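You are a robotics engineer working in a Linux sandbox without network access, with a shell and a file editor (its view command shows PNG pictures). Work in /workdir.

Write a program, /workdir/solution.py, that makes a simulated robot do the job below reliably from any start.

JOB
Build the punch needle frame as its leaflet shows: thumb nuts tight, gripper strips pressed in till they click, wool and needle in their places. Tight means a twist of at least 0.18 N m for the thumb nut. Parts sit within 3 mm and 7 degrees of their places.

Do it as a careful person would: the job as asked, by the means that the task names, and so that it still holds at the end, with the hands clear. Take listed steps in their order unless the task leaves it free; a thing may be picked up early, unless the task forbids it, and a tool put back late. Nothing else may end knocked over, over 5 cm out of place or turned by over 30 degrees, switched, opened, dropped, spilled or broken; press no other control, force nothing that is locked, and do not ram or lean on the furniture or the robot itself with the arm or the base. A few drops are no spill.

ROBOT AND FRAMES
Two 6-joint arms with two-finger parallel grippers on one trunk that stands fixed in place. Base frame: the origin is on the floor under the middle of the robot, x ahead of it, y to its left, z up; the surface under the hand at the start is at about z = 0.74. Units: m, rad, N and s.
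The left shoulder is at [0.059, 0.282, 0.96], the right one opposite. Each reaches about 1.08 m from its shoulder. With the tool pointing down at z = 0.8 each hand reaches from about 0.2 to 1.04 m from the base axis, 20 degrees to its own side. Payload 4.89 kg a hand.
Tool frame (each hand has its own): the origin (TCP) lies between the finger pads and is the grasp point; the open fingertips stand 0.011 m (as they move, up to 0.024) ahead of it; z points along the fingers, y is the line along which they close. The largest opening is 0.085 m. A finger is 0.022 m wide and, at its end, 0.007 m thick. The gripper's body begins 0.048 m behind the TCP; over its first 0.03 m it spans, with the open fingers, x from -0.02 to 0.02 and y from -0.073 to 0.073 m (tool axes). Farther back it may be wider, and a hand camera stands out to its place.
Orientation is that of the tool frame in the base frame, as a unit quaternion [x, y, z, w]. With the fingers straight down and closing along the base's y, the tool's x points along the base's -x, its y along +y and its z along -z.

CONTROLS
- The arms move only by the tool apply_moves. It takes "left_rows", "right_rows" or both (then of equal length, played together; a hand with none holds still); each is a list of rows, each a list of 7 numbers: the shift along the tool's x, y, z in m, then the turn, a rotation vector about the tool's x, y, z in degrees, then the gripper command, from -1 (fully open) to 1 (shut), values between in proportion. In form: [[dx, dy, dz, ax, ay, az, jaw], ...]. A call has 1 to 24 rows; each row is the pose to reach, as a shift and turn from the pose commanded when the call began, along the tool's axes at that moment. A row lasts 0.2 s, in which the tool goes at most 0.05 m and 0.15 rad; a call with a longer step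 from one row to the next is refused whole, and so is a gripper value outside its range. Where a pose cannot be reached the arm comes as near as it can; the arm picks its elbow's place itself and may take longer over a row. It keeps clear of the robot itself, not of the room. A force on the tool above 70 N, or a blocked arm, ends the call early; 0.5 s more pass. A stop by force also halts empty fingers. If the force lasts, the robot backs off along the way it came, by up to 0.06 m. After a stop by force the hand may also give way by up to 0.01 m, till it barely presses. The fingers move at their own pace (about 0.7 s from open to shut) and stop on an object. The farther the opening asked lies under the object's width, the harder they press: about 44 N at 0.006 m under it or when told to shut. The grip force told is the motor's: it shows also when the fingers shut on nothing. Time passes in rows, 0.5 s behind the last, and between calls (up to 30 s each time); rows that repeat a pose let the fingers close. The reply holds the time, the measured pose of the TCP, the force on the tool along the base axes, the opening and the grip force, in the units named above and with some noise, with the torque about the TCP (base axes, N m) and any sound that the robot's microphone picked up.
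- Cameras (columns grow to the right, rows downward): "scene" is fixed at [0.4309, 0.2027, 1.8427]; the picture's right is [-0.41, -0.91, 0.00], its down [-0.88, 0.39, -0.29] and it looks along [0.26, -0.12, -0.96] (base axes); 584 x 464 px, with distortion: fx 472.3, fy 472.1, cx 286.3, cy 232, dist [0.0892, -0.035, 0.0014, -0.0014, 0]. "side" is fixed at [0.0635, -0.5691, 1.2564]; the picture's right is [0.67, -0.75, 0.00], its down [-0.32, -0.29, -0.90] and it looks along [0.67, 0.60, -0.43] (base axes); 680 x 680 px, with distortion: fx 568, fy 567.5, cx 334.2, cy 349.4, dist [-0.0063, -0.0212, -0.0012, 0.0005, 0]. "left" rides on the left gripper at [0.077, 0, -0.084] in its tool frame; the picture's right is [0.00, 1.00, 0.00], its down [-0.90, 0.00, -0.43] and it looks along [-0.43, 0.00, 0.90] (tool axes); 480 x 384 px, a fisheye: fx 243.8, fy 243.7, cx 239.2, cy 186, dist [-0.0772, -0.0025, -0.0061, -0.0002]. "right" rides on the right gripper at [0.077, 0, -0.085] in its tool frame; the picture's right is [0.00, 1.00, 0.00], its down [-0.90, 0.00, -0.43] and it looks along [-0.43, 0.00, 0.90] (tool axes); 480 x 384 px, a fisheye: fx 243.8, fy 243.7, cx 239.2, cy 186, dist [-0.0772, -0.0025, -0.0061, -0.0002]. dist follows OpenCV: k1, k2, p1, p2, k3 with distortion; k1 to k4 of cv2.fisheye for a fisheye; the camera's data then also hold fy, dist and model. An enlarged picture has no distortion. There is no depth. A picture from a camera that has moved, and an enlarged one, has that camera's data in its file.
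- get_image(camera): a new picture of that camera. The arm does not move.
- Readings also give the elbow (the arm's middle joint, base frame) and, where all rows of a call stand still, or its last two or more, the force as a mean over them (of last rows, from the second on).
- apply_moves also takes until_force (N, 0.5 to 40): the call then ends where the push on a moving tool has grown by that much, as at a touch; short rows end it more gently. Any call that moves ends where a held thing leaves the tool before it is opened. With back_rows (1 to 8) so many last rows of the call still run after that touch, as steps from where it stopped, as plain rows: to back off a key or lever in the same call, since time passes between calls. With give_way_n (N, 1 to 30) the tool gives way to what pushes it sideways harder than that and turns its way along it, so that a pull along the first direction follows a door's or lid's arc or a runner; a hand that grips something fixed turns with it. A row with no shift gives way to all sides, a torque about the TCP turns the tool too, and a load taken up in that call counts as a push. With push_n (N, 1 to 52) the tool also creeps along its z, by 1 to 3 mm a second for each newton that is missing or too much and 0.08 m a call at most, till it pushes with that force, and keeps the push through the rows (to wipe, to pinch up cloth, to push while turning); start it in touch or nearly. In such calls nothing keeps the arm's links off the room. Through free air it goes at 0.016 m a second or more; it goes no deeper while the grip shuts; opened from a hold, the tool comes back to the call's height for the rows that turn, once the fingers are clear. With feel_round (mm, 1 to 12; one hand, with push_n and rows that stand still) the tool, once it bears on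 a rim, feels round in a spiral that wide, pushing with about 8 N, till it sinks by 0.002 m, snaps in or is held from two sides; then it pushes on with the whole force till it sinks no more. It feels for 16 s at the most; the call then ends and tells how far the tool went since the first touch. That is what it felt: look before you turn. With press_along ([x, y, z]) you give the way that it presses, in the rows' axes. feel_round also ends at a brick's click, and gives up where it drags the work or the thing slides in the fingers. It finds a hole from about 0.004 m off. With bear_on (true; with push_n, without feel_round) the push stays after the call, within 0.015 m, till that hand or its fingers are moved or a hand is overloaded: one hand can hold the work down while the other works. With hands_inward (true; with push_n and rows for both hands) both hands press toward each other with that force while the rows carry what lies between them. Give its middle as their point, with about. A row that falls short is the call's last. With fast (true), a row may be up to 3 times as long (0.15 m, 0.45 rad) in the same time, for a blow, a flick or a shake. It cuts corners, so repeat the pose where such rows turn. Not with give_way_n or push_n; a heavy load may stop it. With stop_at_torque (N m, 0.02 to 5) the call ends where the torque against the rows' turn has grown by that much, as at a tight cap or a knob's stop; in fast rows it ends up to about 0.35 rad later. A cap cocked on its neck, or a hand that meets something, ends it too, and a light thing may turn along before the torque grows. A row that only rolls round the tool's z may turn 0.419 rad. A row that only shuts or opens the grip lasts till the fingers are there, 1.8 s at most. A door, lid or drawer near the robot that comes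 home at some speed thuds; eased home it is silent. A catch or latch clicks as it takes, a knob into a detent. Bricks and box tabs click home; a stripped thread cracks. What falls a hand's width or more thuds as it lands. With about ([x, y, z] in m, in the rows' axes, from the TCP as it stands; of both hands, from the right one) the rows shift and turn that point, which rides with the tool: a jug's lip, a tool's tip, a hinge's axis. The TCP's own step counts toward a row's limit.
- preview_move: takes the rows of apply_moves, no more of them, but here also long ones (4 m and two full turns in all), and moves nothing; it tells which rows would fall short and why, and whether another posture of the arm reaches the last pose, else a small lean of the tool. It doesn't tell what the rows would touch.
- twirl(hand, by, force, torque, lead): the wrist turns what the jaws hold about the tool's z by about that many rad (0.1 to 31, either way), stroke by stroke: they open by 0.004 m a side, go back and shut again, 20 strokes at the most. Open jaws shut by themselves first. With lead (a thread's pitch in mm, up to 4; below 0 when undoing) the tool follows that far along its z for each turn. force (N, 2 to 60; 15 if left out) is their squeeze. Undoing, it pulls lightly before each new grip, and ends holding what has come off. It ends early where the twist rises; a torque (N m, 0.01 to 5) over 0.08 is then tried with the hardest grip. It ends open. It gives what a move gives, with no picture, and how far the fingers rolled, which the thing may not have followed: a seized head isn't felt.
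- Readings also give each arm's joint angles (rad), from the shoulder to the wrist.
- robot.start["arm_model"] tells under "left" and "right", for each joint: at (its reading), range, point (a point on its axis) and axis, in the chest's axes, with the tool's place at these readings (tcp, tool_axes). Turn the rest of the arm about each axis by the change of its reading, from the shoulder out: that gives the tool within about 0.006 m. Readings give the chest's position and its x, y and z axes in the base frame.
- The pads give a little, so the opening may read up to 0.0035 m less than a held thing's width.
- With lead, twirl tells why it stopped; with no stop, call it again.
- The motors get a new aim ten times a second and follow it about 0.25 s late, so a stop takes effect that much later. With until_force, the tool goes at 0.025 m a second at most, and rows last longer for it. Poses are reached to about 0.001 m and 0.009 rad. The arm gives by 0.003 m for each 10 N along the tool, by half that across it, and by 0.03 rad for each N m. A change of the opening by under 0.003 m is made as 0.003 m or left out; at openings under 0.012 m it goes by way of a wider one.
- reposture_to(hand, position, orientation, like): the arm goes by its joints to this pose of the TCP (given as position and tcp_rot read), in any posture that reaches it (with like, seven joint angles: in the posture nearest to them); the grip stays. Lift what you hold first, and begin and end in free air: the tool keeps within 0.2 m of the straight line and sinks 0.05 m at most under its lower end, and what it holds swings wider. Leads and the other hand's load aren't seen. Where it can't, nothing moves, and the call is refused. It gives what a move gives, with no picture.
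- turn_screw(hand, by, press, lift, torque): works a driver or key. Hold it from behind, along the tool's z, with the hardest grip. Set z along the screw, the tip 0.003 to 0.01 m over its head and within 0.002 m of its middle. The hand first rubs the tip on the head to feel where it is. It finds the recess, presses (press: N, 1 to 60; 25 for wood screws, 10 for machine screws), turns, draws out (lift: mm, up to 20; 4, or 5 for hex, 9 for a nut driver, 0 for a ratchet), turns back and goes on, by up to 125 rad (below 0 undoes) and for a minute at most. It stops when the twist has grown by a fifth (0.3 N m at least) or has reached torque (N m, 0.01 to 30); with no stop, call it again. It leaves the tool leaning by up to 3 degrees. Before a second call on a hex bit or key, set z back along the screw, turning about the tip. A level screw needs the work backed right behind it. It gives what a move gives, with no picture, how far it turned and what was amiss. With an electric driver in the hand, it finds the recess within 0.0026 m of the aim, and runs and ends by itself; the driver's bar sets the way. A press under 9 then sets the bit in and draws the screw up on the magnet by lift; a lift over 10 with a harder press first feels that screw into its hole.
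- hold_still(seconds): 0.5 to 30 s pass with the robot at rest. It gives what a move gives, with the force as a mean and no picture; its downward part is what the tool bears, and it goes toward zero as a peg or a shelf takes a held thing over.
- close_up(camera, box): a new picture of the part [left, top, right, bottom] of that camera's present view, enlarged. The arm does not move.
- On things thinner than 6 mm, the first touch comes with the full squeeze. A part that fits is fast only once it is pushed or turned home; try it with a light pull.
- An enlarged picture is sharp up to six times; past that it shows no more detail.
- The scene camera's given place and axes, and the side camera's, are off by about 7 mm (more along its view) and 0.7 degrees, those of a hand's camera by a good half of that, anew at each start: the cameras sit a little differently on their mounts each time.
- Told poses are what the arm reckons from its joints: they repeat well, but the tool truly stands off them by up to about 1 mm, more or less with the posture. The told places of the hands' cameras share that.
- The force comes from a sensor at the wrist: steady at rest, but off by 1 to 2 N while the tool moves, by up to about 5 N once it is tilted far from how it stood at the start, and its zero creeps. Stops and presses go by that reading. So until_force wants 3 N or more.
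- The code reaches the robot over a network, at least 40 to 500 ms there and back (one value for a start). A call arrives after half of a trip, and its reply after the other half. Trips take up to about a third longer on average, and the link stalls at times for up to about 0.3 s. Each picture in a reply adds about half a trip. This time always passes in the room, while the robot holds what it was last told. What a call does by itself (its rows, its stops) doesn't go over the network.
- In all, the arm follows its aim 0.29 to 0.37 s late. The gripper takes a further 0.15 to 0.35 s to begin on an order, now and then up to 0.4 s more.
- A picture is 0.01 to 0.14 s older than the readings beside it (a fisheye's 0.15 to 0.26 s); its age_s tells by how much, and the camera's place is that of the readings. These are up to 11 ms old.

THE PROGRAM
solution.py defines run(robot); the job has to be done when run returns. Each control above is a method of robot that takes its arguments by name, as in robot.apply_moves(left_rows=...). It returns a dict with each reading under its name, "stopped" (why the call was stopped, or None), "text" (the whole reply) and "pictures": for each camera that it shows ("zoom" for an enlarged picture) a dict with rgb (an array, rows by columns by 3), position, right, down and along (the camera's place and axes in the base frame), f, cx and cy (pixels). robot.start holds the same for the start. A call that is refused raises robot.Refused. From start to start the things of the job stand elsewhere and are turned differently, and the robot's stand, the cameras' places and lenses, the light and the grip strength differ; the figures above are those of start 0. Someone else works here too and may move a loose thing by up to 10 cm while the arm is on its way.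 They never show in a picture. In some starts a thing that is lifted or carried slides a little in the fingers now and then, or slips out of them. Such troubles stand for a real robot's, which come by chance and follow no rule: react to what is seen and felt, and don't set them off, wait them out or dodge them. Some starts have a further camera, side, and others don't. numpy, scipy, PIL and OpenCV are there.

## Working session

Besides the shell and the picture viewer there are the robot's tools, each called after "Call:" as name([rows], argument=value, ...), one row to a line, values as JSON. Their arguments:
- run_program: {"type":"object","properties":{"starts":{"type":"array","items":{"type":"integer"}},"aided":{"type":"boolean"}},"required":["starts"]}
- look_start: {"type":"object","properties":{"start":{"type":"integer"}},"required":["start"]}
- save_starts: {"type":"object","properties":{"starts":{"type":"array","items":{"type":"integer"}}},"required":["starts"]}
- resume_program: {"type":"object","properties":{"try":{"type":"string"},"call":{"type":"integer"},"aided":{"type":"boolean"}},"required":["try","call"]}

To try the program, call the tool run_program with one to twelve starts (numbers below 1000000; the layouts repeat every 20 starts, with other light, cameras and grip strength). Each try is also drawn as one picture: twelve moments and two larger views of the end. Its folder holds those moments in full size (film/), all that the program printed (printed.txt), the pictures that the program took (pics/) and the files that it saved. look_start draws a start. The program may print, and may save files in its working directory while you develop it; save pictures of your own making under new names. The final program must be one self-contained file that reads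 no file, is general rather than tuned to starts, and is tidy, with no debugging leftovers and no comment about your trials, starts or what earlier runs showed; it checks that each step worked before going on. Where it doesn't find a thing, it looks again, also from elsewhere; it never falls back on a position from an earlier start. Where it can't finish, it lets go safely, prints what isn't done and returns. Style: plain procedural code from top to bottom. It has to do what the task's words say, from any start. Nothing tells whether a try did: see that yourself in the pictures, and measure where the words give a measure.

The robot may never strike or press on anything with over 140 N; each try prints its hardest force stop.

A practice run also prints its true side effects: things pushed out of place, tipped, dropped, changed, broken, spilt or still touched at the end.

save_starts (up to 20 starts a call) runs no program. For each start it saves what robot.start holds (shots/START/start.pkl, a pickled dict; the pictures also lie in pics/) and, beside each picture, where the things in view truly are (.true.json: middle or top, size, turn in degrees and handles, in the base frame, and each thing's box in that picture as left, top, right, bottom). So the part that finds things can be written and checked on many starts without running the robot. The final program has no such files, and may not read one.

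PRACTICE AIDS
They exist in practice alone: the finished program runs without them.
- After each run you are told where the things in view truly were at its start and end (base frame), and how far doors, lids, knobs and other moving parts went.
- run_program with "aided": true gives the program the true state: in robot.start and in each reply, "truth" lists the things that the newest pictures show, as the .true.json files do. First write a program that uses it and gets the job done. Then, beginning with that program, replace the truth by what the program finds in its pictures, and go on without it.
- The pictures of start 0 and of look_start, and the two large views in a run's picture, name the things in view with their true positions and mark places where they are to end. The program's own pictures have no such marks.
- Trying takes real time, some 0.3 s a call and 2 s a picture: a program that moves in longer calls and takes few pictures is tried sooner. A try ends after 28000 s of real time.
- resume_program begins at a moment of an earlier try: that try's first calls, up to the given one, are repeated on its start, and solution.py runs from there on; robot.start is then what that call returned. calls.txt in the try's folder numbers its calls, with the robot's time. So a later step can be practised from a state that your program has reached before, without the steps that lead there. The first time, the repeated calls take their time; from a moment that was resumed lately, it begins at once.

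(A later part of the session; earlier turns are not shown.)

```bash
cd /workdir && wc -l src/*.py && cat src/p0_shapes.py src/p1_arm.py
```

```text
  292 src/p0_shapes.py
  232 src/p1_arm.py
  493 src/p2_see.py
  177 src/p3_plan.py
  451 src/p4_job.py
 1645 total
"""Builds the punch needle frame of the leaflet with two arms, guided by the hand cameras.

Poses are 4 x 4 matrices in the robot's base frame. Every thing is a set of simple blocks, which
serve both to find it in a picture and to keep the hands clear of it.
"""
import itertools
from contextlib import suppress

import cv2
import numpy as np
from numpy.linalg import inv, norm
from scipy.optimize import least_squares
from scipy.spatial.transform import Rotation


class Setback(Exception):
    """A step did not come out as planned."""


# ---------------------------------------------------------------- geometry

def pose(place=(0, 0, 0), turn=(0, 0, 0)):
    T = np.eye(4)
    T[:3, :3] = Rotation.from_rotvec(turn).as_matrix()
    T[:3, 3] = place
    return T


def flat(x, y, z, yaw=0.0):
    return pose((x, y, z), (0, 0, yaw))


def put(T, points):
    return np.asarray(points, float) @ T[:3, :3].T + T[:3, 3]


def turn_of(T):
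    return Rotation.from_matrix(T[..., :3, :3]).as_rotvec()


def shifted(T, shift):
    T = T.copy()
    T[..., :3, 3] += shift
    return T


def turned(T, turn, about):
    """The pose after a turn (base axes) about a point."""
    return pose(about, turn) @ shifted(T, -np.asarray(about))


def unit(v):
    return v / np.maximum(norm(v, axis=-1, keepdims=True), 1e-12)


def grid(*axes):
    return np.stack(np.meshgrid(*axes, indexing="ij"), -1).reshape(-1, len(axes))


def box(length, width, bottom, top, x=0, y=0):
    """A block, from sizes in mm: its middle, its half sizes in m, and 0 for square."""
    return np.array([x, y, (bottom + top) / 2, length / 2, width / 2, (top - bottom) / 2, 0]) / 1000


def rod(across, bottom, top, x=0, y=0, tapering_to=None):
    """An upright round block: as a box, with the lower and upper radius, and 1 for round."""
    return box(across, tapering_to or across, bottom, top, x, y) + [0, 0, 0, 0, 0, 0, 1]


def lathe(*profile):
    """The round blocks of a turned part, from pairs of diameter and height in mm."""
    return [rod(d0, z0, z1, tapering_to=d1) for (d0, z0), (d1, z1) in zip(profile, profile[1:]) if z1 > z0]


def pack(bodies):
    """The blocks of (blocks, pose) pairs as arrays of middles, axes, half sizes and roundness."""
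    blocks = np.vstack([b for b, _ in bodies])
    half, is_round = blocks[:, 3:6].copy(), blocks[:, 6] > 0
    half[is_round, :2] = half[is_round, :2].mean(1, keepdims=True)
    return (np.vstack([put(T, b[:, :3]) for b, T in bodies]),
            np.vstack([np.tile(T[:3, :3], (len(b), 1, 1)) for b, T in bodies]), half, is_round)


def largest(triples):
    return np.maximum(np.maximum(triples[..., 0], triples[..., 1]), triples[..., 2])


def distances(packed, points):
    """How far each point lies outside each block; negative inside."""
    middle, axes, half, is_round = packed
    local = np.abs((points - middle[:, None]) @ axes)
    local[is_round, :, 0] = norm(local[is_round, :, :2], axis=-1)
    local[is_round, :, 1] = 0
    over = local - half[:, None]
    return np.sqrt(np.maximum(over, 0) ** 2 @ np.ones(3)) + np.minimum(largest(over), 0)


def near(packed, point, radius):
    keep = distances(packed, np.reshape(point, (1, 3)))[:, 0] < radius
    return tuple(a[keep] for a in packed)


def hidden(packed, points, eye, skin):
    """Which points the blocks, thinned by skin, hide from the eye."""
    middle, axes, half, is_round = packed
    half = np.maximum(half[:, None] - skin, 1e-5)
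    start, ray = (points - middle[:, None]) @ axes, (eye - points) @ axes + 1e-12
    a, b = (-half - start) / ray, (half - start) / ray
    enter, leave = np.minimum(a, b), np.maximum(a, b)
    s, r = start[is_round, :, :2], ray[is_round, :, :2]
    square = (r * r).sum(-1)
    mid = -(s * r).sum(-1) / square
    chord = np.sqrt(np.maximum(mid ** 2 - ((s * s).sum(-1) - half[is_round, :, 0] ** 2) / square, 0))
    enter[is_round, :, :2], leave[is_round, :, :2] = (mid - chord)[..., None], (mid + chord)[..., None]
    return (np.minimum(-largest(-leave), 1) > np.maximum(largest(enter), 0)).any(0)


def shell(block, spacing, inset=0.0):
    """Points on the faces of a block, moved inward by inset."""
    half = np.maximum(block[3:6] - inset, 1e-6)
    counts = np.ceil(2 * half / spacing - 0.01).astype(int) + 1
    points = grid(*[np.linspace(-1, 1, n) for n in counts])
    points = points[np.abs(points).max(1) == 1]
    if block[6]:
        rim = np.abs(points[:, :2]).max(1, keepdims=True)
        radius = np.interp(points[:, 2:], [-1, 1], half[:2])
        return block[:3] + np.c_[unit(points[:, :2]) * rim * radius, points[:, 2] * half[2]]
    return block[:3] + points * half


def stroke(a, b, spacing):
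    """Points along a straight edge, each with the edge's direction."""
    count = max(2, round(norm(b - a) / spacing))
    along = (np.arange(count)[:, None] + 0.5) / count
    return np.c_[a + along * (b - a), np.tile(unit(b - a), (count, 1))]


def block_edges(block, spacing):
    """Points, directions and outward directions along the edges of a block."""
    middle, half, found = block[:3], block[3:6], []
    if block[6]:
        for side, radius in zip((-1, 1), half[:2]):
            angles = np.linspace(0, 2 * np.pi, max(16, int(6.3 * radius / spacing)), endpoint=False)
            out = np.c_[np.cos(angles), np.sin(angles), 0 * angles]
            up = np.array([0, 0, side])
            found.append(np.c_[middle + radius * out + up * half[2], np.cross(up, out), out, 0 * out + up])
        return np.vstack(found)
    for axis, sign_v, sign_w in itertools.product(range(3), (-1, 1), (-1, 1)):
        u, v, w = np.roll(np.eye(3), -axis, 0) * [[1], [sign_v], [sign_w]]
        line = stroke(middle + (v + w - u) * half, middle + (v + w + u) * half, spacing)
        found.append(np.c_[line, np.tile(np.r_[v, w], (len(line), 1))])
    return np.vstack(found)


WOOD = ((0.03, -0.02, -0.25), (0.1, 0.14, 0.7))


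def model(solids, holes=(), tint=WOOD, folds=2, tumbles=(), rims=None):
    """A kind of thing. tint: its log red/green, blue/green and green against the base's wood,
    and their spreads. folds: in how many turns about its z it is the same. tumbles: how it may lie
    when upset. rims: the only edges of a smoothly turned part, as diameters and heights."""
    solids = np.array(solids)
    own = pack([(solids, np.eye(4))])
    hull = np.vstack([shell(b, 0.012) for b in solids])
    size = np.ptp(hull, axis=0).max()
    spacing = np.clip(size / 80, 0.0012, 0.003)
    edges = np.vstack([block_edges(b, spacing) for b in solids])
    for a, b in ((1, -1), (-1, 1)):
        beside = edges[:, :3] + 3e-4 * (a * edges[:, 6:9] + b * edges[:, 9:])
        edges = edges[distances(own, beside).min(0) > 0]
    if rims:
        edges = np.vstack([np.split(block_edges(rod(across, z, z), spacing), 2)[0] for across, z in rims])
    skin = np.vstack([shell(b, np.clip(size / 30, 0.003, 0.01 if size > 0.28 else 0.005)) for b in solids])
    skin = skin[norm(skin[:, None] - edges[:, :3], axis=-1).min(1) > 0.002]
    skin = skin[(distances(own, skin) < 1e-4).sum(0) <= 1]
    for hole in holes:
        rim = block_edges(hole, spacing / 2)
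        edges = np.vstack([edges, rim[rim[:, 2] > hole[2] + hole[5] - 1e-6]])
        skin = skin[distances(pack([(hole[None], np.eye(4))]), skin)[0] > 0.001]
    rests = []
    for turn in ((0, 0, 0), *tumbles):
        lying = put(pose(turn=turn), hull)
        low, high = lying.min(0), lying.max(0)
        rests.append(pose((*-(low + high)[:2] / 2, -low[2]), turn))
    return dict(solids=solids, own=own, hull=hull, size=size, spacing=spacing, edges=edges[:, :6],
                skin=skin, core=np.vstack([shell(b, size / 12, 0.0015) for b in solids]), tint=np.array(tint), folds=folds, rests=rests,
                middle=(hull.min(0) + hull.max(0)) / 2)


def tray(length, width, height):
    walls = [box(5, width, 0, height, x=s * (length - 5) / 2) for s in (-1, 1)]
    walls += [box(length - 10, 5, 0, height, y=s * (width - 5) / 2) for s in (-1, 1)]
    return model([box(length - 10, width - 10, 0, 6), *walls])


# ---------------------------------------------------------------- the kit

TABLE = 0.74
UP = np.array([0, 0, 1.0])
TOPPLED = ((0, np.pi / 2, 0),)
ROLLED = ((np.pi / 2, 0, 0), (np.pi, 0, 0))
CORNERS = [(x, y) for y in (85, -85) for x in (-147, 83)]
SPINDLE_HOLE, NEEDLE_HOLDER = (135, 60), (135, -60)
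SOCKETS = [("leg", flat(x, -0.085, 0.01)) for x in (-0.108, -0.036, 0.036, 0.108)]
SOCKETS += [("spindle", flat(0.1, 0.015, 0.009)), ("needle", flat(0.1, -0.03, 0.01))]
FIXTURES = ("base", "wide tray", "narrow tray")
TEAL = ((-0.6, 0.3, -0.5), (0.2, 0.14, 0.7))
KINDS = {
    "base": model([box(340, 220, -24, 0), rod(28, 0, 22, *NEEDLE_HOLDER)],
                  [box(20.7, 20.7, -18, 0, x, y) for x, y in CORNERS]
                  + [rod(10.5, -19, 0, *SPINDLE_HOLE), rod(10.5, 0, 22, *NEEDLE_HOLDER)], folds=1),
    "wide tray": tray(310, 250, 15.5),
    "narrow tray": tray(342, 80.5, 14),
    "rack": model([box(260, 36, 6, 28, 0, -85), box(28, 28, 6, 28, 100, 15), box(28, 28, 6, 46, 100, -30)]),
    "leg": model([box(20, 20, 0, 18), box(26, 26, 18, 92), rod(6, 92, 126)],
                 tint=((0.12, -0.11, -0.3), (0.09, 0.13, 0.6)), folds=4, tumbles=TOPPLED),
    "spindle": model([rod(10, 0, 85)], tint=((0.08, 0.02, -0.95), (0.1, 0.16, 0.55)), folds=12, tumbles=TOPPLED),
    "long rail": model([box(260, 30, 0, 10), box(200, 30, 10, 20)],
                       [box(157, 13, 14, 20), rod(7.5, 0, 10, -115), rod(7.5, 0, 10, 115)],
                       tint=((0.13, -0.1, -0.42), (0.09, 0.12, 0.6)), tumbles=ROLLED),
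    "short rail": model([box(140, 30, 0, 10), box(200, 30, 10, 20)],
                        [box(96, 13, 14, 20), rod(7.5, 10, 20, -85), rod(7.5, 10, 20, 85)],
                        tint=((0.31, -0.22, -0.75), (0.11, 0.22, 0.6)), tumbles=ROLLED),
    "nut": model([rod(18, 0, 4), rod(27.6, 4, 16)], [rod(6.5, 0, 16)],
                 tint=((-0.12, 0.28, -1.15), (0.14, 0.2, 0.6)), folds=12, tumbles=ROLLED),
    "long strip": model([box(155, 12, 0, 14)], tint=TEAL, tumbles=ROLLED[:1]),
    "short strip": model([box(95, 12, 0, 14)], tint=TEAL, tumbles=ROLLED[:1]),
    "wool": model(lathe((46, 0), (54, 4), (54, 37), (44, 42)), [rod(13.7, 0, 42)],
                  tint=((0.57, -0.28, -0.65), (0.18, 0.28, 0.6)), folds=12, tumbles=TOPPLED),
    "needle": model(lathe((3.7, 0), (3.7, 20), (9.7, 20), (9.7, 36), (17, 36), (20, 40), (21, 78), (17.3, 97),
                          (21, 112), (17.4, 115), (13.8, 118)),
                    tint=((0.03, -0.9, -0.05), (0.13, 0.42, 0.6)), folds=12, tumbles=TOPPLED,
                    rims=((20, 40), (21, 112), (13.8, 118))),
}

# ---------------------------------------------------------------- what is known of the room

things, last_seen = [], {}


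def add(name, T):
    """A new thing. hand and grip tell who holds it and how; seat is its pose on the base."""
    things.append(dict(name=name, kind=KINDS[name], pose=T, hand=None, grip=None, seat=None, ideal=None))
    return things[-1]


def forget(thing):
    last_seen[thing["name"]] = thing["pose"][:3, 3]
    things[:] = [t for t in things if t is not thing]


def named(*names):
    return [t for t in things if t["name"] in names]


def riders(thing):
    """What is mounted on a thing."""
    return [t for t in things if t["seat"] is not None] if thing["name"] == "base" else []


def move(thing, T):
    thing["pose"] = T
    for rider in riders(thing):
        rider["pose"] = T @ rider["seat"]


def held_by(hand):
    return next((t for t in things if t["hand"] == hand), None)


def middle_of(thing):
    return put(thing["pose"], thing["kind"]["middle"])


def obstacles(left_out=None, more=()):
    """The table, the leaflet that leans behind the base, and the things that are not held."""
    bodies = [(box(4000, 4000, -100, 0)[None], flat(0, 0, TABLE)), *more]
    for base in named("base"):
        bodies.append((box(560, 20, 0, 320, y=10)[None], base["pose"] @ pose((0, 0.13, -0.024), (-0.47, 0, 0))))
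    return pack(bodies + [(t["kind"]["solids"], t["pose"]) for t in things if not t["hand"] and t is not left_out])


def floor_at(points):
    """The height of the table, tray floor or base under each point."""
    heights = np.full(len(points), TABLE)
    for thing in named(*FIXTURES):
        slab = thing["kind"]["solids"][0]
        local = put(inv(thing["pose"]), np.c_[points[:, :2], heights])
        heights[(np.abs(local[:, :2]) < slab[3:5]).all(1)] = TABLE + 2 * slab[5]
    return heights


# ---------------------------------------------------------------- the arms

HANDS = {"left": 1, "right": -1}
OTHER = {"left": "right", "right": "left"}
DOWN = pose(turn=(0, np.pi, 0))
WIDEST, GIVE = 0.085, 0.0003
link, readings, tool, aim, jaws, clicks = {}, {}, {}, {}, {}, []


def note(reply):
    """Takes in the readings of a reply; held things move with their hands."""
    readings.update(reply)
    for hand in HANDS:
        turn = Rotation.from_quat(readings[hand + "_tcp_rot"]).as_rotvec()
        tool[hand] = pose(readings[hand + "_position"], turn)
        if "snap" in str(reply.get("heard")):
            clicks.append(tool[hand][:3, 3])
    for thing in things:
        if thing["hand"]:
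            thing["pose"] = tool[thing["hand"]] @ thing["grip"]
    return reply


def clicked(place):
    """Whether a click has been heard while a hand worked at that place."""
    return any(norm(click - place[:3, 3]) < 0.075 for click in clicks)


def call(control, **arguments):
    try:
        return note(getattr(link["robot"], control)(**arguments))
    except link["robot"].Refused as refusal:
        raise Setback(f"{control} was refused: {refusal}")


def posture(hand, poses):
    """For tool poses: the reach to spare, the last joint's angle, the arm's heading, and points
    along wrist and forearm. The spare reach is negative where a joint would near its limit."""
    side, z = HANDS[hand], poses[:, :3, 2]
    shoulder = np.array([0.06, 0.42 * side, 0.96])
    wrist = poses[:, :3, 3] - 0.242 * z
    out = wrist - shoulder
    radius = norm(out[:, :2], axis=1)
    heading = np.arctan2(out[:, 1], out[:, 0]) + side * np.arcsin(0.1336 / np.maximum(radius, 0.14))
    across = np.c_[-np.sin(heading), np.cos(heading), 0 * heading]
    ahead = unit(np.cross(z, across))
    knuckle = wrist - 0.0997 * ahead
    forearm = knuckle + 0.1336 * side * across
    stretch = norm(forearm - shoulder, axis=1)
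    roll = np.arctan2(-(poses[:, :3, 0] * np.cross(z, ahead)).sum(1), -(poses[:, :3, 0] * ahead).sum(1))
    sound = ((np.abs(roll) < 2.95) & (np.abs((z * across).sum(1)) < 0.93) & (stretch > 0.27)
             & (radius > 0.25) & (np.abs(heading) < 1.7) & (ahead[:, 2] > -0.9))
    joints = np.stack([wrist + 0.08 * z, wrist, knuckle, forearm], 1)
    return np.where(sound, 0.8155 - stretch, -1), roll, heading, joints


def fingertip(opening):
    """How far the fingertips stand ahead of the TCP."""
    return 0.011 + 0.935 * (np.sqrt(0.05715 ** 2 - (opening / 2 - 0.0049) ** 2) - 0.043)


def gripper(opening):
    """The gripper's blocks in the tool frame: fingertips, fingers, knuckles, then palm, body and camera."""
    gap, tip = opening * 500, fingertip(opening) * 1000
    pairs = [(22, 7, tip - 8, tip, gap + 3.5), (22, 13, tip - 40, tip - 8, gap + 6.5),
             (39, 30, tip - 58, tip - 38, gap + 16), (39, 50, -90, tip - 58, 40 + gap / 5)]
    return np.array([box(*pair[:4], y=side * pair[4]) for pair in pairs for side in (-1, 1)]
                    + [box(40, 50, -70, -48), box(60, 75, -100, -62), rod(80, -170, -100),
                       box(34, 30, -115, -75, 83), box(50, 40, -125, -105, 50), box(24, 40, -120, -75, -48)])


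def gripper_balls(opening, known={}):
    """The gripper as balls in the tool frame: rows of x, y, z and radius."""
    key = round(opening * 2000)
    if key not in known:
        sizes = [(0.005, 0.0008)] * 2 + [(0.008, 0.0025)] * 2 + [(0.018, 0.009)] * 4 + [(0.008, 0.004)] + [(0.024, 0.012)] * 5
        shells = [(shell(block, *size), size[1]) for block, size in zip(gripper(key / 2000), sizes)]
        known[key] = np.vstack([np.c_[points, np.full(len(points), radius)] for points, radius in shells])
    return known[key]


def clearance(packed, T, balls, enough):
    """The least gap between balls that ride at pose T and the blocks, up to enough."""
    points, least = put(T, balls[:, :3]), enough
    middle = points.mean(0)
    packed = near(packed, middle, (norm(points - middle, axis=1) + balls[:, 3]).max() + enough)
    if len(packed[0]):
        least = min(least, (distances(packed, points) - balls[:, 3]).min())
    return least


def arm_clearance(packed, joints):
    return distances(packed, joints.reshape(-1, 3)).min(0).reshape(len(joints), -1).min(1) - 0.06


def hand_balls(hand):
    """The hand as it is now, with what it holds."""
    balls, load = gripper_balls(readings[hand + "_opening"]), held_by(hand)
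    if load:
        points = put(load["grip"], load["kind"]["hull"])
        balls = np.vstack([balls, np.c_[points, np.full(len(points), 0.002)]])
    return balls


def slide(start, end, step):
    """Poses along a straight line and the shortest turn."""
    turn, shift = turn_of(end @ inv(start)), end[:3, 3] - start[:3, 3]
    count = int(max(norm(shift) / step, norm(turn) / 0.1)) + 1
    return [shifted(turned(start, turn * k / count, start[:3, 3]), shift * k / count) for k in range(1, count + 1)]


def glide(hand, start, end):
    """Poses along a straight line, turning the way round that keeps the wrist within its range."""
    _, roll, heading, _ = posture(hand, np.array([start, end]))
    ends = []
    for T in (start, end):
        lean = unit(np.cross(-UP, T[:3, 2])) * np.arccos(np.clip(-T[2, 2], -1, 1))
        level = pose(turn=-lean) @ T @ DOWN
        ends.append(np.r_[T[:3, 3], lean, np.arctan2(level[1, 0], level[0, 0])])
    change = ends[1] - ends[0]
    change[6] += 2 * np.pi * round((np.diff(heading - roll)[0] - change[6]) / (2 * np.pi))
    count = int(max(norm(change[:3]) / 0.04, (norm(change[3:6]) + abs(change[6])) / 0.135)) + 1
    steps = [ends[0] + change * k / count for k in range(1, count + 1)]
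    return [pose(s[:3], s[3:6]) @ flat(0, 0, 0, s[6]) @ DOWN for s in steps]


def rows(hand, poses):
    steps = inv(aim[hand]) @ np.array(poses)
    jaw = np.full(len(steps), np.clip(1 - 2 * jaws[hand] / WIDEST, -1, 1))
    return {hand + "_rows": np.c_[steps[:, :3, 3], np.degrees(turn_of(steps)), jaw].tolist()}


def apart(a, b):
    """The distance and the angle between two poses."""
    return norm(a[:3, 3] - b[:3, 3]), norm(turn_of(a @ inv(b)))


def follow(hand, poses):
    """Moves through free air and comes to rest."""
    poses = list(poses) + [poses[-1]]
    for first in range(0, len(poses), 22):
        stretch = poses[first:first + 22]
        stopped = call("apply_moves", **rows(hand, stretch))["stopped"]
        aim[hand] = stretch[-1]
        off, askew = apart(aim[hand], tool[hand])
        if stopped or off > 0.0015 or askew > 0.015:
            aim[hand] = tool[hand]
        if stopped or off > 0.015 or askew > 0.1:
            raise Setback(f"the {hand} hand did not get through: {stopped or 'it fell short'}")


def feel(hand, shift, force=5.0, step=0.005):
    """Moves in a straight line until something is touched; returns the length that was left."""
    start, way = aim[hand], unit(shift)
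    poses = slide(start, shifted(start, shift), max(step, norm(shift) / 23))
    if not call("apply_moves", **rows(hand, poses), until_force=force)["stopped"]:
        aim[hand] = poses[-1]
        return 0.0
    gone = (tool[hand] - start)[:3, 3] @ way
    aim[hand] = shifted(start, gone * way)
    return max(norm(shift) - gone, 1e-4)


def rise(hand, height):
    """Lifts the hand by feel; False if something holds it down."""
    return feel(hand, height * UP, 8) == 0


def press(hand, force, seconds, **options):
    """Presses straight down with that force, then eases off."""
    stopped = call("apply_moves", **rows(hand, [aim[hand]] * round(seconds * 5)), push_n=force,
                   press_along=(-aim[hand][2, :3]).tolist(), **options)["stopped"]
    bearing = shifted(aim[hand], (tool[hand] - aim[hand])[:3, 3])
    aim[hand] = bearing
    if not stopped:
        aim[hand] = shifted(bearing, -GIVE * readings[hand + "_contact_force"][2] * UP)
        follow(hand, [bearing])


def set_jaws(hand, opening):
    jaws[hand] = opening
    call("apply_moves", **rows(hand, [aim[hand]] * 2))
    return readings[hand + "_opening"]


def ways_to(hand, goal):
    """Ways to the goal that rise, cross and sink again: the lowest first."""
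    start = aim[hand]
    shoulder = np.array([0.06, 0.42 * HANDS[hand], 0.96])
    for height in np.arange(min(start[2, 3], goal[2, 3]), 1.25, 0.02):
        for inward in (0, 0.03, 0.08):
            tops = []
            for T in (start, goal):
                rise = max(height - T[2, 3], 0)
                back = unit((shoulder - T[:3, 3]) * [1, 1, 0]) * min(inward, rise)
                tops.append(shifted(T, rise * UP + back))
            yield slide(start, tops[0], 0.03), glide(hand, *tops), slide(tops[1], goal, 0.03)


def hand_bodies(hand):
    """The hand and what it holds, as blocks with their poses."""
    loads = [(t["kind"]["solids"], t["pose"]) for t in things if t["hand"] == hand]
    return [(gripper(readings[hand + "_opening"]), tool[hand])] + loads


def travel(hand, goal, alone=True):
    """Takes the hand, with its load, to the goal by a way that is clear and within reach."""
    if alone:
        park(OTHER[hand])
    packed, balls = obstacles(more=hand_bodies(OTHER[hand])), hand_balls(hand)
    at_ends = [clearance(packed, T, balls, 0.012) - 0.002 for T in (aim[hand], goal)]
    for up, across, down in ways_to(hand, goal):
        way = np.array([aim[hand], *up, *across, *down])
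        spare, roll, _, joints = posture(hand, way)
        if spare.min() < min(spare[0], 0) or np.abs(np.diff(roll)).max() > 1:
            continue
        if arm_clearance(packed, joints).min() < 0:
            continue
        stages = (([up[-1], *across], 0.012), ([aim[hand], *up], at_ends[0]), ([across[-1], *down], at_ends[1]))
        if all(clearance(packed, T, balls, needed) >= needed for poses, needed in stages
               for a, b in zip(poses, poses[1:]) for T in slide(a, b, 0.014)):
            moving = [b for a, b in zip(way, way[1:]) if sum(apart(a, b)) > 1e-6]
            return follow(hand, moving or [goal])
    raise Setback(f"the {hand} hand has no clear way")


def park(hand):
    resting = flat(0.38, 0.56 * HANDS[hand], 1.1) @ DOWN
    if apart(aim[hand], resting)[0] > 0.02:
        travel(hand, resting, alone=False)
```

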